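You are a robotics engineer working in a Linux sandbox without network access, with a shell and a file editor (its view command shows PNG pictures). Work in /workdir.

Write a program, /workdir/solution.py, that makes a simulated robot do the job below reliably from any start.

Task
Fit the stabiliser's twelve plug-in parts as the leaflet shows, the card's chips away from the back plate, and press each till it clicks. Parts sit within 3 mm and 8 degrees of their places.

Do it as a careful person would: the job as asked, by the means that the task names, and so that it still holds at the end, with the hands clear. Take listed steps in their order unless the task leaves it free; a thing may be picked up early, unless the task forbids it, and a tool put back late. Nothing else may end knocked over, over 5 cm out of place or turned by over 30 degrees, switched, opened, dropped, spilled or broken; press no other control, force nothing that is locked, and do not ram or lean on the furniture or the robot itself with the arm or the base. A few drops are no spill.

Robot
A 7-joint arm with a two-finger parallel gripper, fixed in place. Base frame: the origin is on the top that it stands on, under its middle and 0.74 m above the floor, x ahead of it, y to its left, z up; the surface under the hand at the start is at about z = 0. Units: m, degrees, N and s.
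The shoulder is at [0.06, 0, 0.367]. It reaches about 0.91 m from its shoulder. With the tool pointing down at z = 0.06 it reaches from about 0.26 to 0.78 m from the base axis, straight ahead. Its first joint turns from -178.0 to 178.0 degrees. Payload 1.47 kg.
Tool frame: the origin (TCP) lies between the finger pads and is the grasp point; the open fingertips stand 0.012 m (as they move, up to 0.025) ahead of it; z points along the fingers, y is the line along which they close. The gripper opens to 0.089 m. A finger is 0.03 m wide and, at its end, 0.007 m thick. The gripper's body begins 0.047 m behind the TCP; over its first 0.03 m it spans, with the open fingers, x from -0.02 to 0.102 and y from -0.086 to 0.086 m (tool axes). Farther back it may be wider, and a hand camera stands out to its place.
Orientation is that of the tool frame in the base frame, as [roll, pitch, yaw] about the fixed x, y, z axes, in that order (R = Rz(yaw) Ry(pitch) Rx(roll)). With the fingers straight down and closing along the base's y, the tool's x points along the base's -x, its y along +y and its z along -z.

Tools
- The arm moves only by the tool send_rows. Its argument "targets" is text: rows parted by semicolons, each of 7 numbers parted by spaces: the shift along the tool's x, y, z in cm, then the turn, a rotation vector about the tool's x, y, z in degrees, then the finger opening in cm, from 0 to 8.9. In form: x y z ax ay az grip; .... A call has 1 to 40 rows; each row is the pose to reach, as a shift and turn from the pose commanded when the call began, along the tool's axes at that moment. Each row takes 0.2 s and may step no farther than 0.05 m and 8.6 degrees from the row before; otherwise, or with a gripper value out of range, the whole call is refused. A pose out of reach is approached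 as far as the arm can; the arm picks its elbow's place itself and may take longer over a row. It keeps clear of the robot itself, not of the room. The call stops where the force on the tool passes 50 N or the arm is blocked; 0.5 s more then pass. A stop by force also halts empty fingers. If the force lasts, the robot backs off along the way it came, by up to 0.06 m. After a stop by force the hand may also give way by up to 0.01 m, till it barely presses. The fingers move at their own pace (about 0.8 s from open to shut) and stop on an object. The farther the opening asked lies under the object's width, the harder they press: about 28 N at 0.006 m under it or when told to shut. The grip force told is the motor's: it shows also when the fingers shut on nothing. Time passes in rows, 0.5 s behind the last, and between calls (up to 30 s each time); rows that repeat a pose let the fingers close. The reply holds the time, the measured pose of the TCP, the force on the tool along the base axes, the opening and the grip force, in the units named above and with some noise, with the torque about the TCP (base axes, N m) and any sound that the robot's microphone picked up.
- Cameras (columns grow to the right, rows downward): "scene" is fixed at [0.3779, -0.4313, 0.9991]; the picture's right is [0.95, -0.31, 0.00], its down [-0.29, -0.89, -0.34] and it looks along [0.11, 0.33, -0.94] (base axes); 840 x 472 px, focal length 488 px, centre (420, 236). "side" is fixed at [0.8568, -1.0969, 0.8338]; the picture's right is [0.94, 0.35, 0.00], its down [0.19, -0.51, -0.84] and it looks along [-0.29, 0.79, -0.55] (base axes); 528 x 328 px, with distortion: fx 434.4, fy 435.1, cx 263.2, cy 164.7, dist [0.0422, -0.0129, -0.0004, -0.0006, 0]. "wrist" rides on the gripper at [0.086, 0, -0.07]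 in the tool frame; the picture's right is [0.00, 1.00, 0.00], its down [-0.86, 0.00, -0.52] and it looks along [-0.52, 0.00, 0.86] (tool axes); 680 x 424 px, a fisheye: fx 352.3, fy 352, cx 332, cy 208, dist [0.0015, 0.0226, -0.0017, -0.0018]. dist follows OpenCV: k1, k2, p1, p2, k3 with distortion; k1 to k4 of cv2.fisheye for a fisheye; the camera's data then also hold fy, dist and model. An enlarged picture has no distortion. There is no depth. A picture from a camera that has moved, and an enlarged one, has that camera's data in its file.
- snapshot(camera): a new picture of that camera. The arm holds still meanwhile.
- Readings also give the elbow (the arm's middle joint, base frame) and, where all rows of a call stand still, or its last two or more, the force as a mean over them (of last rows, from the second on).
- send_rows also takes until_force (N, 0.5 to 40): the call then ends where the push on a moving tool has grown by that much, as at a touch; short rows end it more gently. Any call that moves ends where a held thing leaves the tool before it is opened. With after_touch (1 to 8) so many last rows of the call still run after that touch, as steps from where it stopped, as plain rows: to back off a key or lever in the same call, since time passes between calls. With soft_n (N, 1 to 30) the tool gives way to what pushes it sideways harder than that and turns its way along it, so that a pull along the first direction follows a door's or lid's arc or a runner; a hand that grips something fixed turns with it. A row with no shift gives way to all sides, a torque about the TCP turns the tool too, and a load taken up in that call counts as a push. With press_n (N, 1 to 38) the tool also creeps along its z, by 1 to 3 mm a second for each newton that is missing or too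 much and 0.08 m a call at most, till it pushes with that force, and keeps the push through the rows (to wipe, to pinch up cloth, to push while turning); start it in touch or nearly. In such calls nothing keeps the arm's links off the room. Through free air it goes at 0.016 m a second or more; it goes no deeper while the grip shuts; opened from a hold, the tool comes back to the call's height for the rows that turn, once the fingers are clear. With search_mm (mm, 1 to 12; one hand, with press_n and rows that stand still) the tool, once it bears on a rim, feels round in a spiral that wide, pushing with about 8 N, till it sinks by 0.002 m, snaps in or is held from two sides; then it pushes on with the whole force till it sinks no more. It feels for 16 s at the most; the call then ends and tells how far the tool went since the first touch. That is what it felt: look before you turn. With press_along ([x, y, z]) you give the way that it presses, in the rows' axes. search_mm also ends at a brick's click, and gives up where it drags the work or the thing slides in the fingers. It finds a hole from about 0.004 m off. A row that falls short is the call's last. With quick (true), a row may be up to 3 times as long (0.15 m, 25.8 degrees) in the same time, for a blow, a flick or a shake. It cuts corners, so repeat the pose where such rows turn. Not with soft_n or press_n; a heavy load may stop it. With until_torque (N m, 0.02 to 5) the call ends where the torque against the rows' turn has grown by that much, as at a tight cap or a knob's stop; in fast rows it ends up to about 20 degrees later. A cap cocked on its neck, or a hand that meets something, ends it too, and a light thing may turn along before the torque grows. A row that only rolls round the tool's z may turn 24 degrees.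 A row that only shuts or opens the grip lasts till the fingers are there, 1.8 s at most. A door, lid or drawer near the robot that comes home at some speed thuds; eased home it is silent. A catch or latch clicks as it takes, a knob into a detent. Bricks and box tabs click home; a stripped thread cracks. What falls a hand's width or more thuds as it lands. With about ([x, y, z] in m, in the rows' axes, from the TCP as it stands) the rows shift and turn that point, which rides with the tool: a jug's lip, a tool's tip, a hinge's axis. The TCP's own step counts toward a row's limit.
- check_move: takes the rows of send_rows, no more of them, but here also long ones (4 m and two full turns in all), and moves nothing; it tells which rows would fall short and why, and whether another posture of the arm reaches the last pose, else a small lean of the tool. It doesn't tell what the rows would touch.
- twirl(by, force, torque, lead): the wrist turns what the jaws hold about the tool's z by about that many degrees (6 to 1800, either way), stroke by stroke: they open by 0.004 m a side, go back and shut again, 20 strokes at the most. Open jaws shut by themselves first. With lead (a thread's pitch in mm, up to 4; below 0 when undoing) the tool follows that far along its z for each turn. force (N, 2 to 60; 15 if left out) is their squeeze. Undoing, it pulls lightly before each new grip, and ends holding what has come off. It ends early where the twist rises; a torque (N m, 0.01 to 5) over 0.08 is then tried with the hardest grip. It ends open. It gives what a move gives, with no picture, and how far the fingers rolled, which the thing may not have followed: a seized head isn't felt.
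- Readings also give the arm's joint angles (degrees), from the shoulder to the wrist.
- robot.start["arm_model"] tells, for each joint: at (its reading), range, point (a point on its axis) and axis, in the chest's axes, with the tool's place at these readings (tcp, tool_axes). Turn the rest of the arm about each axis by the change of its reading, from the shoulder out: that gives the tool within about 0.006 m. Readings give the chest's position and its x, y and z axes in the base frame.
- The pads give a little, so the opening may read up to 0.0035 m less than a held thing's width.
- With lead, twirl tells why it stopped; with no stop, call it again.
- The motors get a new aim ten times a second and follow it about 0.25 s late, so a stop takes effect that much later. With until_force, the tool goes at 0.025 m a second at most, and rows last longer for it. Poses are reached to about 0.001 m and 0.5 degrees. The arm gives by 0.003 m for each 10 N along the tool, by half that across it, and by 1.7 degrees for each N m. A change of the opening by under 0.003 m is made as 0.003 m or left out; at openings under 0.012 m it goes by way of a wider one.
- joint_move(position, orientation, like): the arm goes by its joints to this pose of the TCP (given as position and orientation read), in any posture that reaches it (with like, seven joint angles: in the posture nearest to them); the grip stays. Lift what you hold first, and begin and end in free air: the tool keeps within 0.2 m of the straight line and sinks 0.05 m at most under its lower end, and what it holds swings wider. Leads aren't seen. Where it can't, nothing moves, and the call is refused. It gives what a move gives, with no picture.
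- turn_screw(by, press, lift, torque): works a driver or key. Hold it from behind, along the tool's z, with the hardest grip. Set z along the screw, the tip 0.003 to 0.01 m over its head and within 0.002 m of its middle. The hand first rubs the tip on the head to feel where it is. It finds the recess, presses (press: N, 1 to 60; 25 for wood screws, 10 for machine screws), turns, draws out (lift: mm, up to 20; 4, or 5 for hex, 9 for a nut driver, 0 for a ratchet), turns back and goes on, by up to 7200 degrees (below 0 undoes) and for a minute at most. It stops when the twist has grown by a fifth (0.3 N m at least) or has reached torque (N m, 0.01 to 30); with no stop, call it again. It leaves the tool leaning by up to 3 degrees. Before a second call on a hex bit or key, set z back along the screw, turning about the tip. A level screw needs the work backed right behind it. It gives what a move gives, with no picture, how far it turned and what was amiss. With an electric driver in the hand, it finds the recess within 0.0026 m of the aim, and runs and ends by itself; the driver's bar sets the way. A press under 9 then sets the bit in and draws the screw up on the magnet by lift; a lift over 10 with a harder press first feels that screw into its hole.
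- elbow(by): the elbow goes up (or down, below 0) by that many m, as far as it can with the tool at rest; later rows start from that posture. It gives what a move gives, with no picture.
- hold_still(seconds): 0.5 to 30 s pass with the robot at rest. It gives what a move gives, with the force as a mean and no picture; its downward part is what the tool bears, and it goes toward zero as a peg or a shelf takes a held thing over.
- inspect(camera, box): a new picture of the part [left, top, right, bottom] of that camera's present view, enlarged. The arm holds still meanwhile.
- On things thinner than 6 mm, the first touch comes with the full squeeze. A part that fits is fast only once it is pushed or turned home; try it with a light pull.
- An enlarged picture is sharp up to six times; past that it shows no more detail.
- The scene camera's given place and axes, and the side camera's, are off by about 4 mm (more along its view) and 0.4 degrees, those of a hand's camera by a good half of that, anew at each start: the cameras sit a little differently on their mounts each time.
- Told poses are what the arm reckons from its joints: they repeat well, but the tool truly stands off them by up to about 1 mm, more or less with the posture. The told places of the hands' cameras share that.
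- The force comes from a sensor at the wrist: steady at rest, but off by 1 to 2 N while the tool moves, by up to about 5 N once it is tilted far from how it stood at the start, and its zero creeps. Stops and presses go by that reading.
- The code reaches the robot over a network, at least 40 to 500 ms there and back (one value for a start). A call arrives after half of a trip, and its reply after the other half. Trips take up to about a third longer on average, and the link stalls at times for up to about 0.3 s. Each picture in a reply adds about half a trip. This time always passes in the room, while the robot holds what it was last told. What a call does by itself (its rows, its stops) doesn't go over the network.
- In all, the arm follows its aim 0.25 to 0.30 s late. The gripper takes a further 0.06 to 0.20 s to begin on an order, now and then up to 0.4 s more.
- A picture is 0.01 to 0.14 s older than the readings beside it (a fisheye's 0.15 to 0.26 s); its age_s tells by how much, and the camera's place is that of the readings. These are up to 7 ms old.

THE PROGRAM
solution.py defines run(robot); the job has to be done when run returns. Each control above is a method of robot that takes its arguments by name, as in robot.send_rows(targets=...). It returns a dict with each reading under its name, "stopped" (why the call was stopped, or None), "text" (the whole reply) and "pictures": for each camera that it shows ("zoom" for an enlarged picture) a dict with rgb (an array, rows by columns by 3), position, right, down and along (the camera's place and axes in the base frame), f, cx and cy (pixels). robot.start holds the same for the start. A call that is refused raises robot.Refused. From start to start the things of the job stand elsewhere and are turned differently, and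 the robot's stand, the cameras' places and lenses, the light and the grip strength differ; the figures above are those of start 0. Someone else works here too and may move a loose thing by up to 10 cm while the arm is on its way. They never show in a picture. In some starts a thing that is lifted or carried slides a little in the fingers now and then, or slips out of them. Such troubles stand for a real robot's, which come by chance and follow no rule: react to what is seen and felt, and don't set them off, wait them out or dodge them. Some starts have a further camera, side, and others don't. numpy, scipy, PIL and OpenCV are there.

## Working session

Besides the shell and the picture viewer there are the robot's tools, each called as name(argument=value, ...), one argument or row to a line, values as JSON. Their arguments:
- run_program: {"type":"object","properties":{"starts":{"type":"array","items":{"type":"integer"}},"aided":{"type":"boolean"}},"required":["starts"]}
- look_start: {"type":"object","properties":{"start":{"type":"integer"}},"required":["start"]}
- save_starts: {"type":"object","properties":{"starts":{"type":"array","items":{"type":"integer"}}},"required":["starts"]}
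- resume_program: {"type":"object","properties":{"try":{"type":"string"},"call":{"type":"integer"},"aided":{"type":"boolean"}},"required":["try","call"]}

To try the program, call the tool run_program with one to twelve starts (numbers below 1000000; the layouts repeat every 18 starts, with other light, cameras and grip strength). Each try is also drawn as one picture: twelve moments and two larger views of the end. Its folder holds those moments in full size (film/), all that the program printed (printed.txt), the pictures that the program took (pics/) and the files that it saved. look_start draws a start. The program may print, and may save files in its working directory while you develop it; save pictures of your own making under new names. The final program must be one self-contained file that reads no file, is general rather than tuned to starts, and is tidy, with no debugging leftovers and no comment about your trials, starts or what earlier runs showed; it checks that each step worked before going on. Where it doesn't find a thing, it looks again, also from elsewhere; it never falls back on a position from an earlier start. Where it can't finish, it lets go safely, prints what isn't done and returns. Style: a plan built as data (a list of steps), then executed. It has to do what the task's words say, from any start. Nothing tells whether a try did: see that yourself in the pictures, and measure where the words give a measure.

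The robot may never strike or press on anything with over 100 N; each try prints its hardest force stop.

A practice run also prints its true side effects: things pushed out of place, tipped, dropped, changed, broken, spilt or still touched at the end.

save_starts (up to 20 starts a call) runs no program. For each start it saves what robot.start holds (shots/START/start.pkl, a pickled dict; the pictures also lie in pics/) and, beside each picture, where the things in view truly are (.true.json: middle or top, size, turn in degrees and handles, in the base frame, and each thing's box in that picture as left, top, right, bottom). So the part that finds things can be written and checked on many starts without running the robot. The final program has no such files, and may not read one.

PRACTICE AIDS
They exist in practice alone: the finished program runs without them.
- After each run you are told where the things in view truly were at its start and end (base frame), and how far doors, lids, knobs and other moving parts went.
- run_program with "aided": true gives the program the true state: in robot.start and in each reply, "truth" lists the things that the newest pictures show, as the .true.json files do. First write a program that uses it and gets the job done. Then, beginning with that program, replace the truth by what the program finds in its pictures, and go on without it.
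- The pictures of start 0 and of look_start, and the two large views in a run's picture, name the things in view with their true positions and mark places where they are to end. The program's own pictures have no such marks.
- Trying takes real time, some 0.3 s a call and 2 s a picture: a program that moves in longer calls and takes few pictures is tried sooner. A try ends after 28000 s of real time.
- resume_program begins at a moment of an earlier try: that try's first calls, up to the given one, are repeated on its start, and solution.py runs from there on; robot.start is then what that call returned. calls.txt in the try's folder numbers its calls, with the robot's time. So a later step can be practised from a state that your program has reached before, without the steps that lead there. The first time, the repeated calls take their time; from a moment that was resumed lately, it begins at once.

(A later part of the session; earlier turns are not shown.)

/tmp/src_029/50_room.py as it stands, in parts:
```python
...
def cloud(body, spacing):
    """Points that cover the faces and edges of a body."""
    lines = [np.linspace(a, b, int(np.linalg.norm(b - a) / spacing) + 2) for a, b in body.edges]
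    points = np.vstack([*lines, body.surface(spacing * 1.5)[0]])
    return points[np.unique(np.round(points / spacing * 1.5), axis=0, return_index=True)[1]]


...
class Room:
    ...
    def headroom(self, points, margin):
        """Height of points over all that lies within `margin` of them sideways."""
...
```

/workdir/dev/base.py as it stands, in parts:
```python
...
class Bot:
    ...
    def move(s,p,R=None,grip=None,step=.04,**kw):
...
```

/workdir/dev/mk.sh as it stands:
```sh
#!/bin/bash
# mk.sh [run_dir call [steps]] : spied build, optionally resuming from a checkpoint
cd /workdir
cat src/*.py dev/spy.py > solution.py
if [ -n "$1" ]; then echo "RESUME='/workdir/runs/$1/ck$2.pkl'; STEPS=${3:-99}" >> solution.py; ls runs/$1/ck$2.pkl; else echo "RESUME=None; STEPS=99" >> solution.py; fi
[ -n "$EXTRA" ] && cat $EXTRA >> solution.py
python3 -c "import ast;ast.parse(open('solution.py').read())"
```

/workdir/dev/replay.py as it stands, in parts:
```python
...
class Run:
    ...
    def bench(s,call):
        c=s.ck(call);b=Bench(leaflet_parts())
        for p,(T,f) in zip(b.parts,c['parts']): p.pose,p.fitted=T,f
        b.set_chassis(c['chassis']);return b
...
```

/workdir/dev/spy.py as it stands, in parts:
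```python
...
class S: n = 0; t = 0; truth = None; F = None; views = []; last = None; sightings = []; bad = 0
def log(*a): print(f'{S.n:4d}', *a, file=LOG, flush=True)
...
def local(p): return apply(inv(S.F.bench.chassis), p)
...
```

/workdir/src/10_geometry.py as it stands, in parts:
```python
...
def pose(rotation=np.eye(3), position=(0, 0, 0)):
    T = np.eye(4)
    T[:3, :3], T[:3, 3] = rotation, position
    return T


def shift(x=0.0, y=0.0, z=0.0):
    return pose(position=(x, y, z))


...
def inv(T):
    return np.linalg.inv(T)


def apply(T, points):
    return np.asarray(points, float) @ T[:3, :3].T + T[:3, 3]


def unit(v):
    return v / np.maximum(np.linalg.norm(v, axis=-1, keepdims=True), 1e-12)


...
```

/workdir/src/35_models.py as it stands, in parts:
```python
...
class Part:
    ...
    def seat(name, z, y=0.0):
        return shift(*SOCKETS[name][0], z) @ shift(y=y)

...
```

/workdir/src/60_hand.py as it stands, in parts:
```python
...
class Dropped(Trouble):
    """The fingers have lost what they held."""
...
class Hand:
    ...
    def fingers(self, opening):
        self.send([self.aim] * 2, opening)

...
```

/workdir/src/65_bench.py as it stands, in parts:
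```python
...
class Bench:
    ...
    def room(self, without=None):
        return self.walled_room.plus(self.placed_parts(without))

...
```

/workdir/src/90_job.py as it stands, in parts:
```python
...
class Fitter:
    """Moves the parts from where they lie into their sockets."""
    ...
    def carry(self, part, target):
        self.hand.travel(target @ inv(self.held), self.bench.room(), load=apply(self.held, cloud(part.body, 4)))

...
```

run_program(
  starts=[108,110,111,112,113,115,117,118],
  aided=false,
)

```text
start 108: the program ran to its end; ended at 1180 s after 653 calls; force stops 0; side effects: none; picture: runs/036_start108/film.png
truly, at the start (base frame, m): blue relay middle [0.442, 0.187, 0.022], turned 33.0 degrees; orange relay middle [0.343, -0.02, 0.022], turned 61.0 degrees; black relay middle [0.486, 0.152, 0.022], turned 28.0 degrees; cartridge fuse middle [0.385, 0.025, 0.023], turned -45.0 degrees; cartridge fuse middle [0.336, 0.074, 0.023], turned -45.0 degrees; fuse cover middle [0.318, -0.09, 0.023], turned 93.0 degrees; control card middle [0.712, -0.179, 0.034], turned -45.0 degrees; green link block middle [0.645, -0.004, 0.018], turned -33.0 degrees; grey link block middle [0.683, -0.289, 0.018], turned -125.0 degrees; pilot lamp middle [0.565, -0.273, 0.019], turned -105.0 degrees; heat sink middle [0.511, -0.232, 0.016], turned 57.0 degrees; trimmer cap middle [0.771, -0.23, 0.019], turned 14.0 degrees; stabiliser chassis middle [0.539, -0.083, 0.036], turned -45.0 degrees; stabiliser job board middle [0.53, -0.092, 0.011], turned -45.0 degrees; stabiliser leaflet middle [0.721, 0.099, 0.133], turned -45.0 degrees
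truly, at the end (base frame, m): blue relay middle [0.482, -0.02, 0.045], turned 135.0 degrees; orange relay middle [0.515, -0.054, 0.045], turned -45.0 degrees; black relay middle [0.548, -0.087, 0.045], turned -45.0 degrees; cartridge fuse middle [0.455, -0.066, 0.036], turned -45.0 degrees; cartridge fuse middle [0.437, -0.084, 0.036], turned 135.0 degrees; fuse cover middle [0.446, -0.075, 0.035], turned 135.0 degrees; control card middle [0.595, -0.129, 0.046], turned -45.0 degrees; green link block middle [0.484, -0.13, 0.035], turned 135.0 degrees; grey link block middle [0.518, -0.164, 0.035], turned 135.0 degrees; pilot lamp middle [0.507, -0.104, 0.036], turned -102.0 degrees; heat sink middle [0.546, -0.135, 0.036], turned 135.0 degrees; trimmer cap middle [0.559, -0.191, 0.041], turned 150.0 degrees
black relay: the fingers met something on their way down
All twelve parts are fitted.

start 110: the program ran to its end; ended at 1047 s after 602 calls; force stops 0; side effects: none; picture: runs/036_start110/film.png
truly, at the start (base frame, m): blue relay middle [0.302, 0.194, 0.022], turned -152.0 degrees; orange relay middle [0.1, 0.424, 0.022], turned 120.0 degrees; black relay middle [0.213, 0.398, 0.022], turned 171.0 degrees; cartridge fuse middle [0.205, 0.29, 0.023], turned 0.0 degrees; cartridge fuse middle [0.135, 0.29, 0.023], turned 0.0 degrees; fuse cover middle [0.168, 0.232, 0.023], turned 168.0 degrees; control card middle [0.58, 0.376, 0.034], turned 0.0 degrees; green link block middle [0.6, 0.302, 0.018], turned -71.0 degrees; grey link block middle [0.556, 0.164, 0.018], turned -160.0 degrees; pilot lamp middle [0.621, 0.256, 0.019], turned 67.0 degrees; heat sink middle [0.584, 0.197, 0.016], turned -9.0 degrees; trimmer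 cap middle [0.679, 0.261, 0.019], turned -149.0 degrees
truly, at the end (base frame, m): blue relay middle [0.305, 0.326, 0.045], turned 2.0 degrees; orange relay middle [0.352, 0.327, 0.045], turned 0.0 degrees; black relay middle [0.399, 0.327, 0.045], turned 0.0 degrees; cartridge fuse middle [0.319, 0.275, 0.036], turned 0.0 degrees; cartridge fuse middle [0.319, 0.249, 0.036], turned 0.0 degrees; fuse cover middle [0.318, 0.262, 0.035], turned -90.0 degrees; control card middle [0.462, 0.329, 0.046], turned 0.0 degrees; green link block middle [0.385, 0.25, 0.035], turned 0.0 degrees; grey link block middle [0.432, 0.25, 0.035], turned 0.0 degrees; pilot lamp middle [0.382, 0.285, 0.036], turned 152.0 degrees; heat sink middle [0.432, 0.29, 0.036], turned 0.0 degrees; trimmer cap middle [0.48, 0.26, 0.041], turned 145.0 degrees
All twelve parts are fitted.

start 111: the program ran to its end; ended at 1081 s after 612 calls; force stops 0; side effects: none; picture: runs/036_start111/film.png
truly, at the start (base frame, m): blue relay middle [0.272, 0.199, 0.022], turned 9.0 degrees; orange relay middle [0.215, 0.301, 0.022], turned 78.0 degrees; black relay middle [0.46, 0.408, 0.022], turned 86.0 degrees; cartridge fuse middle [0.255, 0.24, 0.023], turned 0.0 degrees; cartridge fuse middle [0.185, 0.24, 0.023], turned 0.0 degrees; fuse cover middle [0.231, 0.135, 0.023], turned -64.0 degrees; control card middle [0.63, 0.326, 0.034], turned 0.0 degrees; green link block middle [0.592, 0.378, 0.018], turned 58.0 degrees; grey link block middle [0.695, 0.327, 0.018], turned -47.0 degrees; pilot lamp middle [0.64, 0.174, 0.019], turned -126.0 degrees; heat sink middle [0.632, 0.115, 0.016], turned 152.0 degrees; trimmer cap middle [0.665, 0.375, 0.019],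 turned 114.0 degrees; stabiliser chassis middle [0.44, 0.272, 0.036], turned 0.0 degrees; stabiliser job board middle [0.44, 0.26, 0.011], turned 0.0 degrees; stabiliser leaflet middle [0.443, 0.531, 0.133], turned 0.0 degrees
truly, at the end (base frame, m): blue relay middle [0.355, 0.276, 0.045], turned -1.0 degrees; orange relay middle [0.402, 0.276, 0.045], turned 0.0 degrees; black relay middle [0.449, 0.276, 0.045], turned 179.0 degrees; cartridge fuse middle [0.368, 0.199, 0.036], turned 0.0 degrees; cartridge fuse middle [0.369, 0.225, 0.036], turned 0.0 degrees; fuse cover middle [0.368, 0.212, 0.035], turned -90.0 degrees; control card middle [0.512, 0.279, 0.046], turned 0.0 degrees; green link block middle [0.435, 0.2, 0.035], turned 180.0 degrees; grey link block middle [0.482, 0.2, 0.035], turned -180.0 degrees; pilot lamp middle [0.432, 0.235, 0.036], turned -136.0 degrees; heat sink middle [0.482, 0.24, 0.036], turned -179.0 degrees; trimmer cap middle [0.53, 0.21, 0.041], turned 48.0 degrees
All twelve parts are fitted.

start 112: the program ran to its end; ended at 1128 s after 642 calls; force stops 0; side effects: none; picture: runs/036_start112/film.png
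truly, at the start (base frame, m): blue relay middle [0.408, 0.151, 0.022], turned 51.0 degrees; orange relay middle [0.25, 0.27, 0.022], turned 102.0 degrees; black relay middle [0.339, 0.343, 0.022], turned 76.0 degrees; cartridge fuse middle [0.305, 0.24, 0.023], turned 0.0 degrees; cartridge fuse middle [0.235, 0.24, 0.023], turned 0.0 degrees; fuse cover middle [0.3, 0.168, 0.023], turned 0.0 degrees; control card middle [0.68, 0.326, 0.034], turned 0.0 degrees; green link block middle [0.571, 0.395, 0.018], turned -20.0 degrees; grey link block middle [0.769, 0.367, 0.018], turned 91.0 degrees; pilot lamp middle [0.638, 0.082, 0.008], turned -124.0 degrees; heat sink middle [0.585, 0.145, 0.016], turned 11.0 degrees; trimmer cap middle [0.721, 0.288, 0.019], turned 140.0 degrees; stabiliser chassis middle [0.49, 0.272, 0.036], turned 0.0 degrees; stabiliser job board middle [0.49, 0.26, 0.011], turned 0.0 degrees
truly, at the end (base frame, m): blue relay middle [0.405, 0.276, 0.045], turned -180.0 degrees; orange relay middle [0.452, 0.277, 0.045], turned 180.0 degrees; black relay middle [0.499, 0.276, 0.045], turned -179.0 degrees; cartridge fuse middle [0.418, 0.225, 0.037], turned 0.0 degrees; cartridge fuse middle [0.418, 0.199, 0.037], turned 180.0 degrees; fuse cover middle [0.418, 0.212, 0.035], turned 90.0 degrees; control card middle [0.562, 0.279, 0.046], turned 0.0 degrees; green link block middle [0.485, 0.2, 0.035], turned 180.0 degrees; grey link block middle [0.532, 0.2, 0.035], turned -180.0 degrees; pilot lamp middle [0.482, 0.235, 0.036], turned 140.0 degrees; heat sink middle [0.532, 0.24, 0.036], turned 0.0 degrees; trimmer cap middle [0.58, 0.21, 0.041], turned -122.0 degrees
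All twelve parts are fitted.

start 113: the program ran to its end; ended at 1083 s after 637 calls; force stops 0; side effects: none; picture: runs/036_start113/film.png
truly, at the start (base frame, m): blue relay middle [0.246, 0.366, 0.022], turned 41.0 degrees; orange relay middle [0.26, 0.301, 0.022], turned 145.0 degrees; black relay middle [0.326, 0.356, 0.022], turned 85.0 degrees; cartridge fuse middle [0.305, 0.24, 0.023], turned 0.0 degrees; cartridge fuse middle [0.235, 0.24, 0.023], turned 0.0 degrees; fuse cover middle [0.275, 0.15, 0.023], turned -93.0 degrees; control card middle [0.68, 0.326, 0.034], turned 0.0 degrees; green link block middle [0.7, 0.377, 0.018], turned -158.0 degrees; grey link block middle [0.508, 0.152, 0.018], turned 72.0 degrees; pilot lamp middle [0.568, 0.125, 0.019], turned 26.0 degrees; heat sink middle [0.617, 0.147, 0.016], turned -163.0 degrees; trimmer cap middle [0.726, 0.294, 0.019], turned -76.0 degrees; stabiliser chassis middle [0.49, 0.272, 0.036], turned 0.0 degrees; stabiliser job board middle [0.49, 0.26, 0.011], turned 0.0 degrees; stabiliser leaflet middle [0.49, 0.53, 0.133], turned 0.0 degrees
truly, at the end (base frame, m): blue relay middle [0.405, 0.276, 0.045], turned 0.0 degrees; orange relay middle [0.452, 0.276, 0.045], turned 180.0 degrees; black relay middle [0.499, 0.277, 0.045], turned -180.0 degrees; cartridge fuse middle [0.419, 0.199, 0.036], turned 180.0 degrees; cartridge fuse middle [0.418, 0.225, 0.037], turned 180.0 degrees; fuse cover middle [0.418, 0.212, 0.035], turned 0.0 degrees; control card middle [0.562, 0.279, 0.046], turned 0.0 degrees; green link block middle [0.485, 0.2, 0.035], turned 0.0 degrees; grey link block middle [0.532, 0.2, 0.035], turned 0.0 degrees; pilot lamp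 middle [0.482, 0.235, 0.036], turned 154.0 degrees; heat sink middle [0.532, 0.24, 0.036], turned 180.0 degrees; trimmer cap middle [0.58, 0.21, 0.041], turned 51.0 degrees
All twelve parts are fitted.

start 115: the program ran to its end; ended at 1157 s after 685 calls; force stops 0; side effects: none; picture: runs/036_start115/film.png
truly, at the start (base frame, m): blue relay middle [0.53, 0.408, 0.022], turned -63.0 degrees; orange relay middle [0.725, 0.338, 0.022], turned -164.0 degrees; black relay middle [0.625, 0.309, 0.022], turned -56.0 degrees; cartridge fuse middle [0.59, 0.392, 0.023], turned -135.0 degrees; cartridge fuse middle [0.64, 0.442, 0.023], turned -135.0 degrees; fuse cover middle [0.437, 0.42, 0.023], turned 146.0 degrees; control card middle [0.386, 0.066, 0.034], turned -135.0 degrees; green link block middle [0.385, 0.131, 0.018], turned -60.0 degrees; grey link block middle [0.248, 0.168, 0.018], turned 175.0 degrees; pilot lamp middle [0.295, 0.263, 0.019], turned -56.0 degrees; heat sink middle [0.334, -0.015, 0.016], turned -163.0 degrees; trimmer cap middle [0.233, 0.217, 0.019], turned -119.0 degrees
truly, at the end (base frame, m): blue relay middle [0.545, 0.296, 0.045], turned 45.0 degrees; orange relay middle [0.512, 0.263, 0.045], turned 45.0 degrees; black relay middle [0.479, 0.23, 0.045], turned 45.0 degrees; cartridge fuse middle [0.5, 0.323, 0.036], turned 45.0 degrees; cartridge fuse middle [0.481, 0.341, 0.036], turned 45.0 degrees; fuse cover middle [0.491, 0.332, 0.035], turned 45.0 degrees; control card middle [0.436, 0.183, 0.046], turned -135.0 degrees; green link block middle [0.435, 0.294, 0.035], turned -135.0 degrees; grey link block middle [0.402, 0.26, 0.035], turned -135.0 degrees; pilot lamp middle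 [0.462, 0.271, 0.036], turned -28.0 degrees; heat sink middle [0.43, 0.232, 0.036], turned -135.0 degrees; trimmer cap middle [0.375, 0.219, 0.041], turned -126.0 degrees
black relay: it slipped out of the fingers
front fuse: the fingers did not close on it
All twelve parts are fitted.

start 117: the program ran to its end; ended at 1276 s after 685 calls; force stops 0; side effects: none; picture: runs/036_start117/film.png
truly, at the start (base frame, m): blue relay middle [0.272, 0.144, 0.022], turned 166.0 degrees; orange relay middle [0.25, 0.329, 0.022], turned -175.0 degrees; black relay middle [0.311, 0.369, 0.018], turned 90.0 degrees; cartridge fuse middle [0.305, 0.19, 0.023], turned 0.0 degrees; cartridge fuse middle [0.235, 0.19, 0.023], turned 0.0 degrees; fuse cover middle [0.384, 0.08, 0.023], turned 172.0 degrees; control card middle [0.68, 0.276, 0.034], turned 0.0 degrees; green link block middle [0.67, 0.31, 0.018], turned -43.0 degrees; grey link block middle [0.734, 0.339, 0.018], turned -118.0 degrees; pilot lamp middle [0.626, 0.074, 0.019], turned -140.0 degrees; heat sink middle [0.769, 0.285, 0.016], turned -59.0 degrees; trimmer cap middle [0.757, 0.197, 0.019], turned 141.0 degrees; stabiliser chassis middle [0.49, 0.222, 0.036], turned 0.0 degrees; stabiliser job board middle [0.49, 0.21, 0.011], turned 0.0 degrees; stabiliser leaflet middle [0.49, 0.48, 0.133], turned 0.0 degrees
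truly, at the end (base frame, m): blue relay middle [0.405, 0.226, 0.045], turned 0.0 degrees; orange relay middle [0.452, 0.226, 0.045], turned 0.0 degrees; black relay middle [0.499, 0.226, 0.045], turned 0.0 degrees; cartridge fuse middle [0.418, 0.149, 0.036], turned 180.0 degrees; cartridge fuse middle [0.418, 0.175, 0.036], turned 180.0 degrees; fuse cover middle [0.418, 0.162, 0.035], turned -180.0 degrees; control card middle [0.562, 0.229, 0.046], turned 0.0 degrees; green link block middle [0.485, 0.15, 0.035], turned -180.0 degrees; grey link block middle [0.532, 0.15, 0.035], turned -180.0 degrees; pilot lamp middle [0.482, 0.185, 0.036], turned 56.0 degrees; heat sink middle [0.532, 0.19, 0.036], turned 0.0 degrees; trimmer cap middle [0.58, 0.16, 0.041], turned 0.0 degrees
All twelve parts are fitted.

start 118: the program ran to its end; ended at 1484 s after 800 calls; force stops 0; side effects: none; picture: runs/036_start118/film.png
truly, at the start (base frame, m): blue relay middle [0.286, 0.239, 0.022], turned 50.0 degrees; orange relay middle [0.169, 0.448, 0.022], turned 21.0 degrees; black relay middle [0.419, 0.449, 0.022], turned 73.0 degrees; cartridge fuse middle [0.255, 0.29, 0.023], turned 0.0 degrees; cartridge fuse middle [0.185, 0.29, 0.023], turned 0.0 degrees; fuse cover middle [0.262, 0.172, 0.023], turned -173.0 degrees; control card middle [0.63, 0.376, 0.034], turned 0.0 degrees; green link block middle [0.495, 0.444, 0.018], turned 104.0 degrees; grey link block middle [0.67, 0.43, 0.018], turned -171.0 degrees; pilot lamp middle [0.727, 0.243, 0.019], turned -126.0 degrees; heat sink middle [0.59, 0.227, 0.016], turned 167.0 degrees; trimmer cap middle [0.649, 0.232, 0.019], turned -86.0 degrees; stabiliser chassis middle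 [0.44, 0.322, 0.036], turned 0.0 degrees; stabiliser job board middle [0.44, 0.31, 0.011], turned 0.0 degrees; stabiliser leaflet middle [0.44, 0.58, 0.133], turned 0.0 degrees
truly, at the end (base frame, m): blue relay middle [0.355, 0.326, 0.045], turned -180.0 degrees; orange relay middle [0.402, 0.326, 0.045], turned 179.0 degrees; black relay middle [0.449, 0.325, 0.045], turned -180.0 degrees; cartridge fuse middle [0.368, 0.249, 0.036], turned 0.0 degrees; cartridge fuse middle [0.368, 0.275, 0.036], turned 180.0 degrees; fuse cover middle [0.368, 0.262, 0.035], turned -91.0 degrees; control card middle [0.512, 0.329, 0.046], turned 0.0 degrees; green link block middle [0.435, 0.25, 0.035], turned 0.0 degrees; grey link block middle [0.482, 0.25, 0.035], turned 0.0 degrees; pilot lamp middle [0.432, 0.285, 0.036], turned -86.0 degrees; heat sink middle [0.482, 0.29, 0.036], turned -180.0 degrees; trimmer cap middle [0.53, 0.26, 0.041], turned 101.0 degrees
blue relay: it slipped out of the fingers
blue relay: it no longer lies where it was seen
orange relay: it slipped out of the fingers
All twelve parts are fitted.
```

```bash
cd /workdir && dev/show.sh 036 | grep -v "^[0-9]* [a-z ]*: \(UP[0-9.]* \|LY[0-9.]* \|F \|SE[0-9.]* \|snap\|p\| \)*$" | cut -c1-330
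```

```text
== 036_start108
 F F survey
157 black relay: UP8.6 <169 the fingers met something on their way down> UP9.1 SE0.2 snap p
221 rear fuse: SE5.0 p p p tip snap p
258 front fuse: (260 swing off) SE6.0 p p p tip snap p
429 grey link block: UP10.5 (438 flip astray) F SE0.1 snap
592 pilot lamp: UP10.4 SE1.0 snap p p <653 All twelve parts are fitted.>
653 end: 713
== 036_start110
 survey
41 blue relay: (43 swing off) UP6.6 SE0.2 snap
255 fuse cover: UP8.8 (279 glide short) SE0.5 snap p
543 pilot lamp: UP8.4 F F SE1.0 snap p <602 All twelve parts are fitted.>
602 end: 640
== 036_start111
 survey
38 blue relay: (40 swing off) UP6.4 (58 flip astray) (58 swing no) (64 flip astray) SE0.2 p p snap p p
235 rear fuse: SE6.5 p p p tip snap p
555 pilot lamp: UP10.4 SE1.0 snap p <612 All twelve parts are fitted.>
612 end: 669
== 036_start112
 F F survey
102 orange relay: UP7.2 (109 flip astray) (109 swing no) F SE0.2 snap
575 pilot lamp: UP11.4 SE1.0 snap p <642 All twelve parts are fitted.>
642 end: 705
== 036_start113
 F F survey
242 front fuse: SE4.9 p p p tip snap p
572 pilot lamp: UP8.2 (579 flip astray) F SE1.0 snap p <637 All twelve parts are fitted.>
637 end: 700
== 036_start115
 F F survey
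171 black relay: UP6.9 [0.0/21.6  stopped in row 7: the held thing left the tool] <188 it slipped out of the fingers> survey UP6.4 SE0.2 snap
277 front fuse: SE8.2 <292 the fingers did not close on it> SE9.3 p p p tip snap p
551 heat sink: (554 swing off) UP11.5 (561 flip astray) (573 flip astray) (575 refused) (576 swing no) F SE0.8 p snap p
617 pilot lamp: UP8.7 SE1.0 p snap p p <685 All twelve parts are fitted.>
685 end: 727
== 036_start117
 F F survey
46 blue relay: UP6.3 (63 flip astray) F SE0.2 snap p
102 orange relay: LY11.6 UP6.4 (141 flip astray) F SE0.2 snap
623 pilot lamp: UP10.1 SE1.0 snap p <685 All twelve parts are fitted.>
685 end: 776
== 036_start118
 F F survey
42 blue relay: UP9.9 F F SE0.2 [0.0/21.9  stopped in row 1: the held thing left the tool] <81 it slipped out of the fingers> survey SE0.2 <101 it no longer lies where it was seen> (109 study no) survey UP6.3 F F SE0.2 snap
164 orange relay: LY11.3 UP6.3 [0.0/22.5  stopped in row 6: the held thing left the tool] <205 it slipped out of the fingers> survey UP6.3 F F SE0.2 (255 in hand [-0.4 -0.1  5.7]) snap
721 pilot lamp: LY13.1 UP8.0 F F SE1.0 snap p <800 All twelve parts are fitted.>
800 end: 885
```

```bash
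cd /workdir && f() { grep -A$3 "^ *$2 [A-Z ]* real" runs/$1/log.txt | cut -c1-170; }; f 036_start108 221 32; sed -n 238,246p runs/036_start108/spy.txt | cut -c1-200; f 036_start115 277 28
```

```text
 221 REAR FUSE real 280
 227  study True ['0.67/1.22/0.89', '0.68/1.37/0.87'] at [-185.6  -33.2   22.9] up [ 0  0 10] 
 227  move seat cost 5.0 w 37.8 16 16 lean 0 0 tip [-0.  0.  1.]
 230  glance 0.72 [ 0.4  0.2 -0.1]
 237  picked 37.8 28N
 241  in hand [ 0.  -0.1  0. ] 
 242  socket [-0.4 -0.8 -0.4  0.  -0.  -0.1]
 245    *  F=[-1.9, 1.2, 15.8] w=37.8/27.8   
 246    *  F=[-2.8, 0.1, 30.2] w=37.8/27.7   
 247    *  F=[2.8, 0.2, -1.0] w=37.8/27.6   
 247  release; off seat [-0.2 -0.6  1.1] [ 2.8  0.2 -1. ]
 249  press home
 253    *  F=[-1.5, 0.1, 21.1] w=0.0/21.8 snap  
 254    *  F=[-1.1, -0.6, 2.6] w=0.0/22.2   
 258  seated True 0.62 [-0.5 -0.6 -0.1  0.  -0.   0. ] 
 258 FRONT FUSE real 313
 260  swing True [ -8.   0.  28. 156. -17.  37. -26.] -> [ -8.   1.  28. 155. -17.  37. -26.]
 265  study True ['0.66/1.29/0.89', '0.66/1.27/0.87'] at [-255.7  -33.6   22.9] up [ 0  0 10] 
 265  move seat cost 6.0 w 37.8 16 16 lean 0 0 tip [0. 8. 1.]
 268  glance 0.71 [ 0.5  0.1 -0. ]
 275  picked 37.8 28N
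 280  in hand [-0.2 -0.1 -0.2] 
 281  socket [ 0.4 -0.9 -0.   0.  -0.  -0. ]
 284    *  F=[-0.4, -0.6, 16.2] w=37.8/27.9   
 285    *  F=[-2.9, -0.6, 30.0] w=37.8/28.0   
 286    *  F=[2.1, -2.4, -0.5] w=37.8/27.9   
 286  release; off seat [ 0.4 -1.3  1.3] [ 2.1 -2.4 -0.5]
 288  press home
 293    *  F=[-1.5, 0.8, 20.7] w=0.0/22.8 snap  
 294    *  F=[-0.2, -0.4, 0.3] w=0.0/22.2   
 298  seated True 0.71 [ 0.3 -0.6 -0.4  0.  -0.1  0.4] 
 298 FUSE COVER real 352
 304  study True ['0.95/1.11/0.92', '0.90/1.09/0.89'] at [-151.5 -162.1   21.2] up [ 0  0 10] 
238 send_rows 1 {} t=437.2 p=[385.9  25.2  77.6] F=[0.1, -0.4, -0.4] w=37.8/27.8    q=[-12  11  14 158 -12  11 -31]
239 send_rows 9 {} t=439.8 p=[456.6 -66.   81.5] F=[-0.2, -0.3, -0.2] w=37.8/28.0    q=[-22  19  11 143 -10  18 -46]
240 hold_still  {'seconds': 0.5} t=441.0 p=[456.7 -66.   81.7] F=[-0.1, -0.3, -0.2] w=37.8/27.7    q=[-22  19  11 143 -10  18 -46]
241 inspect {'camera': 'wrist', 'box': [255, 217, 411, 360]}
242 inspect {'camera': 'wrist', 'box': [204, 136, 461, 386]}
243 send_rows 3 {'until_force': 5} t=443.0 p=[455.7 -66.4  70.5] F=[-0.1, -0.3, 0.0] w=37.8/27.8    q=[-22  21  10 143 -11  17 -46]
244 send_rows 10 {'until_force': 9} t=445.5 p=[456.7 -66.9  63.5] F=[-0.3, -0.2, 0.4] w=37.8/27.5  stopped in row 9: the force on the tool changed by as much as was asked  q=[-21  22   9 142 -12  16 -
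245 send_rows 6 {'press_n': 14.3} t=447.4 p=[455.9 -66.6  61.8] F=[-1.9, 1.2, 15.8] w=37.8/27.8    q=[-21  23   9 143 -13  14 -45]
246 send_rows 8 {'press_n': 26} t=449.8 p=[455.9 -66.7  61.7] F=[-2.8, 0.1, 30.2] w=37.8/27.7    q=[-21  23   9 143 -13  14 -45]
 277 FRONT FUSE real 341
 283  study True ['0.70/1.26/0.93', '0.73/1.40/0.87'] at [-254.9  -32.1   22.9] up [ 0  0 10] 
 283  move seat cost 8.2 w 10.2 16 10 lean 0 0 tip [12. -0. -1.]
 287  glance 0.67 [ 0.6  0.1 -0. ]
 292 SAID front fuse: the fingers did not close on it
 294 FRONT FUSE real 355
 300  study True ['0.69/1.32/0.90', '0.69/1.30/0.89'] at [-255.8  -30.9   22.9] up [ 0  0 10] 
 300  move seat cost 9.3 w 10.2 16 10 lean 0 0 tip [-12.   0.  -1.]
 305  glance 0.79 [-0.3 -0.4  0. ]
 312  picked 9.6 26N
 316  in hand [-0.1  0.  -0.1] 
 317  socket [-0.7 -0.1 -0.1  0.  -0.  -0. ]
 322    *  F=[0.7, -1.4, 15.3] w=9.6/26.2   
 323    *  F=[-2.7, -4.1, 30.3] w=9.6/25.7   
 324    *  F=[2.5, 1.1, 2.1] w=9.6/25.9   
 324  release; off seat [-1.1 -0.   3.3] [2.5 1.1 2.1]
 326  press home
 330    *  F=[-0.8, -2.3, 20.6] w=0.0/20.3 snap  
 331    *  F=[0.2, -0.9, 2.7] w=0.0/20.9   
 335  seated True 0.74 [-0.5 -0.6 -1.9 -0.  -0.3  0.4] 
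 335 FUSE COVER real 400
 341  study True ['0.97/1.12/0.94', '0.92/1.08/0.93'] at [ -95.6 -159.8   22.3] up [ 0  0 10] 
 341  move seat cost 0.4 w 54 16 16 lean 0 0 tip [ 0.  -0.   7.5]
 344  glance 0.60 [ 0.5  0.  -0. ]
 351  picked 54.5 25N
 354  in hand [ 0.2 -0.2  0.2] 
 355  socket [-0.5 -0.6 -0.2  0.  -0.  -0.1]
 360    *  F=[-1.6, -2.6, 15.6] w=54.5/26.1 snap  
 361    *  F=[-0.9, -1.0, 1.3] w=54.5/25.4   
```

```bash
cd /workdir && f() { grep -A$3 "^ *$2 [A-Z ]* real" runs/$1/log.txt | cut -c1-170; }; f 036_start108 157 12; sed -n 165,172p runs/036_start108/spy.txt | cut -c1-200;  sed -n 284,293p runs/036_start115/spy.txt | cut -c1-200; f 035_start53 566 8; grep "^ *\(5[7-8][0-9]\) " runs/035_start53/spy.txt | sed -n 4,13p | cut -c1-200
```

```text
 157 BLACK RELAY real 222
 163  study True ['0.91/1.05/0.66', '0.86/1.01/0.65'] at [-204.9  127.5   21.7] up [-10   0   0] 
 163  move upright cost 8.6 w 28 16 16 lean 50 -40 tip [-11.1   0.   17.1]
 167  glance 0.96 [-0.3  0.9 -0.1]
 169 SAID black relay: the fingers met something on their way down
 171 BLACK RELAY real 237
 179  study True ['0.94/1.09/0.83', '0.91/1.05/0.82'] at [-205.2  128.    21.7] up [-10   0   0] 
 179  move upright cost 9.1 w 28 16 16 lean -15 68 tip [-1.9  0.  23. ]
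 182  glance 0.92 [ 0.3 -0.1 -0.5]
 187  picked 28.1 28N
 192  release; at [  33.3 -255.4  -25.6] [-0.2  0.   0.8]
 194 BLACK RELAY real 257
 200  study True ['0.91/1.11/0.55', '0.83/1.00/0.32'] at [  43.  -252.7   18.9] up [ 0  0 10] 
165 joint_move  {} t=313.4 p=[490.2 134.2  93.3] F=[-0.6, -0.1, 0.1] w=44.1/0.1    q=[  -6   34    4  122   59   57 -150]
166 hold_still  {'seconds': 0.5} t=314.6 p=[490.1 134.5  93.3] F=[-0.5, -0.2, 0.0] w=44.1/0.0    q=[  -6   34    4  122   59   57 -150]
167 inspect {'camera': 'wrist', 'box': [269, 232, 402, 364]}
168 send_rows 2 {} t=316.9 p=[490.5 135.   78.4] F=[-0.4, -0.1, 0.3] w=44.5/0.1    q=[  -6   36    5  120   59   56 -151]
169 send_rows 7 {'until_force': 5} t=319.3 p=[490.4 135.2  52. ] F=[-0.2, 0.0, 0.1] w=44.1/0.0  stopped in row 7: the force on the tool changed by as much as was asked  q=[  -7   41    5  118   60   5
170 send_rows 2 {} t=320.6 p=[490.4 135.1  52. ] F=[-0.4, -0.1, 0.3] w=49.9/0.1    q=[  -7   41    5  118   60   55 -154]
171 send_rows 6 {} t=322.5 p=[490.1 135.  110.3] F=[-0.3, -0.2, 0.1] w=49.9/0.0    q=[  -7   31    5  122   57   58 -148]
172 send_rows 10 {} t=325.3 p=[503.5 125.1 116.5] F=[-0.2, -0.1, -0.2] w=88.9/0.0    q=[  23   21   -8  130   11   31 -114]
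284 send_rows 18 {} t=493.2 p=[627.8 438.   94.4] F=[0.5, -0.2, -0.1] w=25.7/0.1    q=[38 72 -3 43  5 65 10]
285 send_rows 5 {} t=494.8 p=[630.8 433.6  92.2] F=[0.5, -0.3, -0.2] w=25.7/0.0    q=[38 73 -1 40  1 67 -8]
286 hold_still  {'seconds': 0.5} t=495.9 p=[630.8 433.6  92. ] F=[0.5, -0.3, -0.2] w=25.7/0.0    q=[38 73 -1 40  1 67 -8]
287 inspect {'camera': 'wrist', 'box': [279, 144, 380, 228]}
288 send_rows 2 {} t=497.2 p=[632.1 433.1  77.1] F=[0.7, -0.1, -0.3] w=25.7/0.0    q=[38 76 -1 38  1 66 -8]
289 send_rows 8 {'until_force': 5} t=499.4 p=[631.8 433.6  48.5] F=[0.5, -0.3, 0.1] w=25.7/0.1    q=[38 80 -1 34  1 66 -8]
290 send_rows 2 {} t=500.4 p=[631.8 433.6  48.7] F=[0.5, -0.4, 0.2] w=25.7/0.0    q=[38 80 -1 34  1 66 -8]
291 send_rows 4 {'until_force': 3} t=501.8 p=[631.6 433.5  48.2] F=[0.7, -0.4, 0.0] w=25.7/0.0    q=[38 80 -1 34  1 66 -7]
292 send_rows 2 {} t=503.2 p=[632.9 433.9  51.6] F=[1.2, 0.2, 5.8] w=0.0/20.6    q=[38 79 -1 35  1 65 -7]
293 send_rows 2 {} t=505.1 p=[632.7 434.   51.9] F=[0.7, -0.4, 0.2] w=5.9/0.0    q=[38 79 -1 35  1 65 -7]
 566 PILOT LAMP real 515
 573  study True ['0.97/1.13/0.74', '0.90/0.95/0.70'] at [273.4 -45.3  20.1] up [ 9 -3  0] 
 573  move lying cost 13.0 w 16 16 16 lean 2 0 tip [-3.  -0.  15.3]
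 576  glance 0.93 [-0.2 -0.6 -0.1]
 580 SAID pilot lamp: the fingers did not close on it
 582 PILOT LAMP real 531
 589  study False ['0.05/0.08/-1.00', '0.05/0.07/-1.00'] at [273.2 -45.9  20. ] up [ 9 -3  0] 
 597  survey; missing []
 604  study True ['0.97/1.13/0.73', '0.91/1.07/0.60'] at [278.4  39.8  19. ] up [10  0  0] 
573 inspect {'camera': 'wrist', 'box': [284, 94, 380, 174]}
574 send_rows 15 {} t=1031.3 p=[664.1 278.9  87.2] F=[-0.2, -0.8, 1.1] w=31.6/0.0   
575 hold_still  {'seconds': 0.5} t=1032.5 p=[664.1 278.9  87.2] F=[-0.3, -0.9, 0.7] w=31.6/0.1   
576 inspect {'camera': 'wrist', 'box': [284, 168, 376, 249]}
577 send_rows 2 {} t=1033.8 p=[664.8 277.6  71.6] F=[-0.6, -1.0, 1.0] w=31.6/0.0   
578 send_rows 7 {'until_force': 5} t=1035.9 p=[664.4 278.7  44.4] F=[-0.5, -1.0, 0.4] w=31.6/0.2   
579 send_rows 4 {'until_force': 3} t=1037.4 p=[664.2 277.4  42.1] F=[-0.6, -0.6, 0.8] w=31.6/0.0   
580 send_rows 2 {} t=1038.9 p=[664.2 277.4  42.1] F=[-0.5, -0.8, 0.7] w=0.0/22.6   
581 send_rows 2 {} t=1040.2 p=[664.2 277.3  42.1] F=[-0.5, -0.7, 0.9] w=5.9/0.1   
582 send_rows 7 {} t=1042.3 p=[663.8 277.7 109.7] F=[-0.8, -1.0, 0.5] w=5.9/0.1   
```

```bash
cd /workdir && cat > dev/drop2.py <<'E'

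# practice harness: let go of parts somewhere on their way to the socket
LIMIT = 7
ONLY = list(range(12))
_insert = Fitter.insert
DONE = set()
def insert(self, p, move):
    hand = self.hand
    if not hasattr(S, 'rng'):
        S.rng = np.random.default_rng(int(abs(hand.lenses['scene']['position'][0]) * 1e4) + SALT)
        S.which = set(S.rng.choice(CANDIDATES, COUNT, replace=False))
    if self.bench.parts.index(p) in S.which and p not in DONE:
        DONE.add(p)
        here = local((hand.pose @ self.held)[:3, 3]); goal = p.seat[:3, 3]
        way = unit((here - goal) * [1, 1, 0])
        at = goal + way * S.rng.uniform(5, 70)
        spin = pose((inv(self.bench.chassis @ p.seat) @ move.target)[:3, :3])
        T = self.bench.chassis @ shift(at[0], at[1], 0) @ spin
        pts = apply(T, cloud(p.body, 4)); T = shift(z=16 - self.bench.room().headroom(pts, 12).min()) @ T
        log(' DROP', local(T[:3, 3]))
        self.carry(p, T); self.held = None; p.pose = None
        hand.fingers(hand.opening + 12); S.bad = 0
        raise Dropped('drop')
    _insert(self, p, move)
Fitter.insert = insert
E
cat > /tmp/x.py <<'E'
SALT=0; CANDIDATES=list(range(12)); COUNT=4
E
cat dev/drop2.py >> /tmp/x.py; EXTRA=/tmp/x.py dev/mk.sh
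```

```text
(no output)
```

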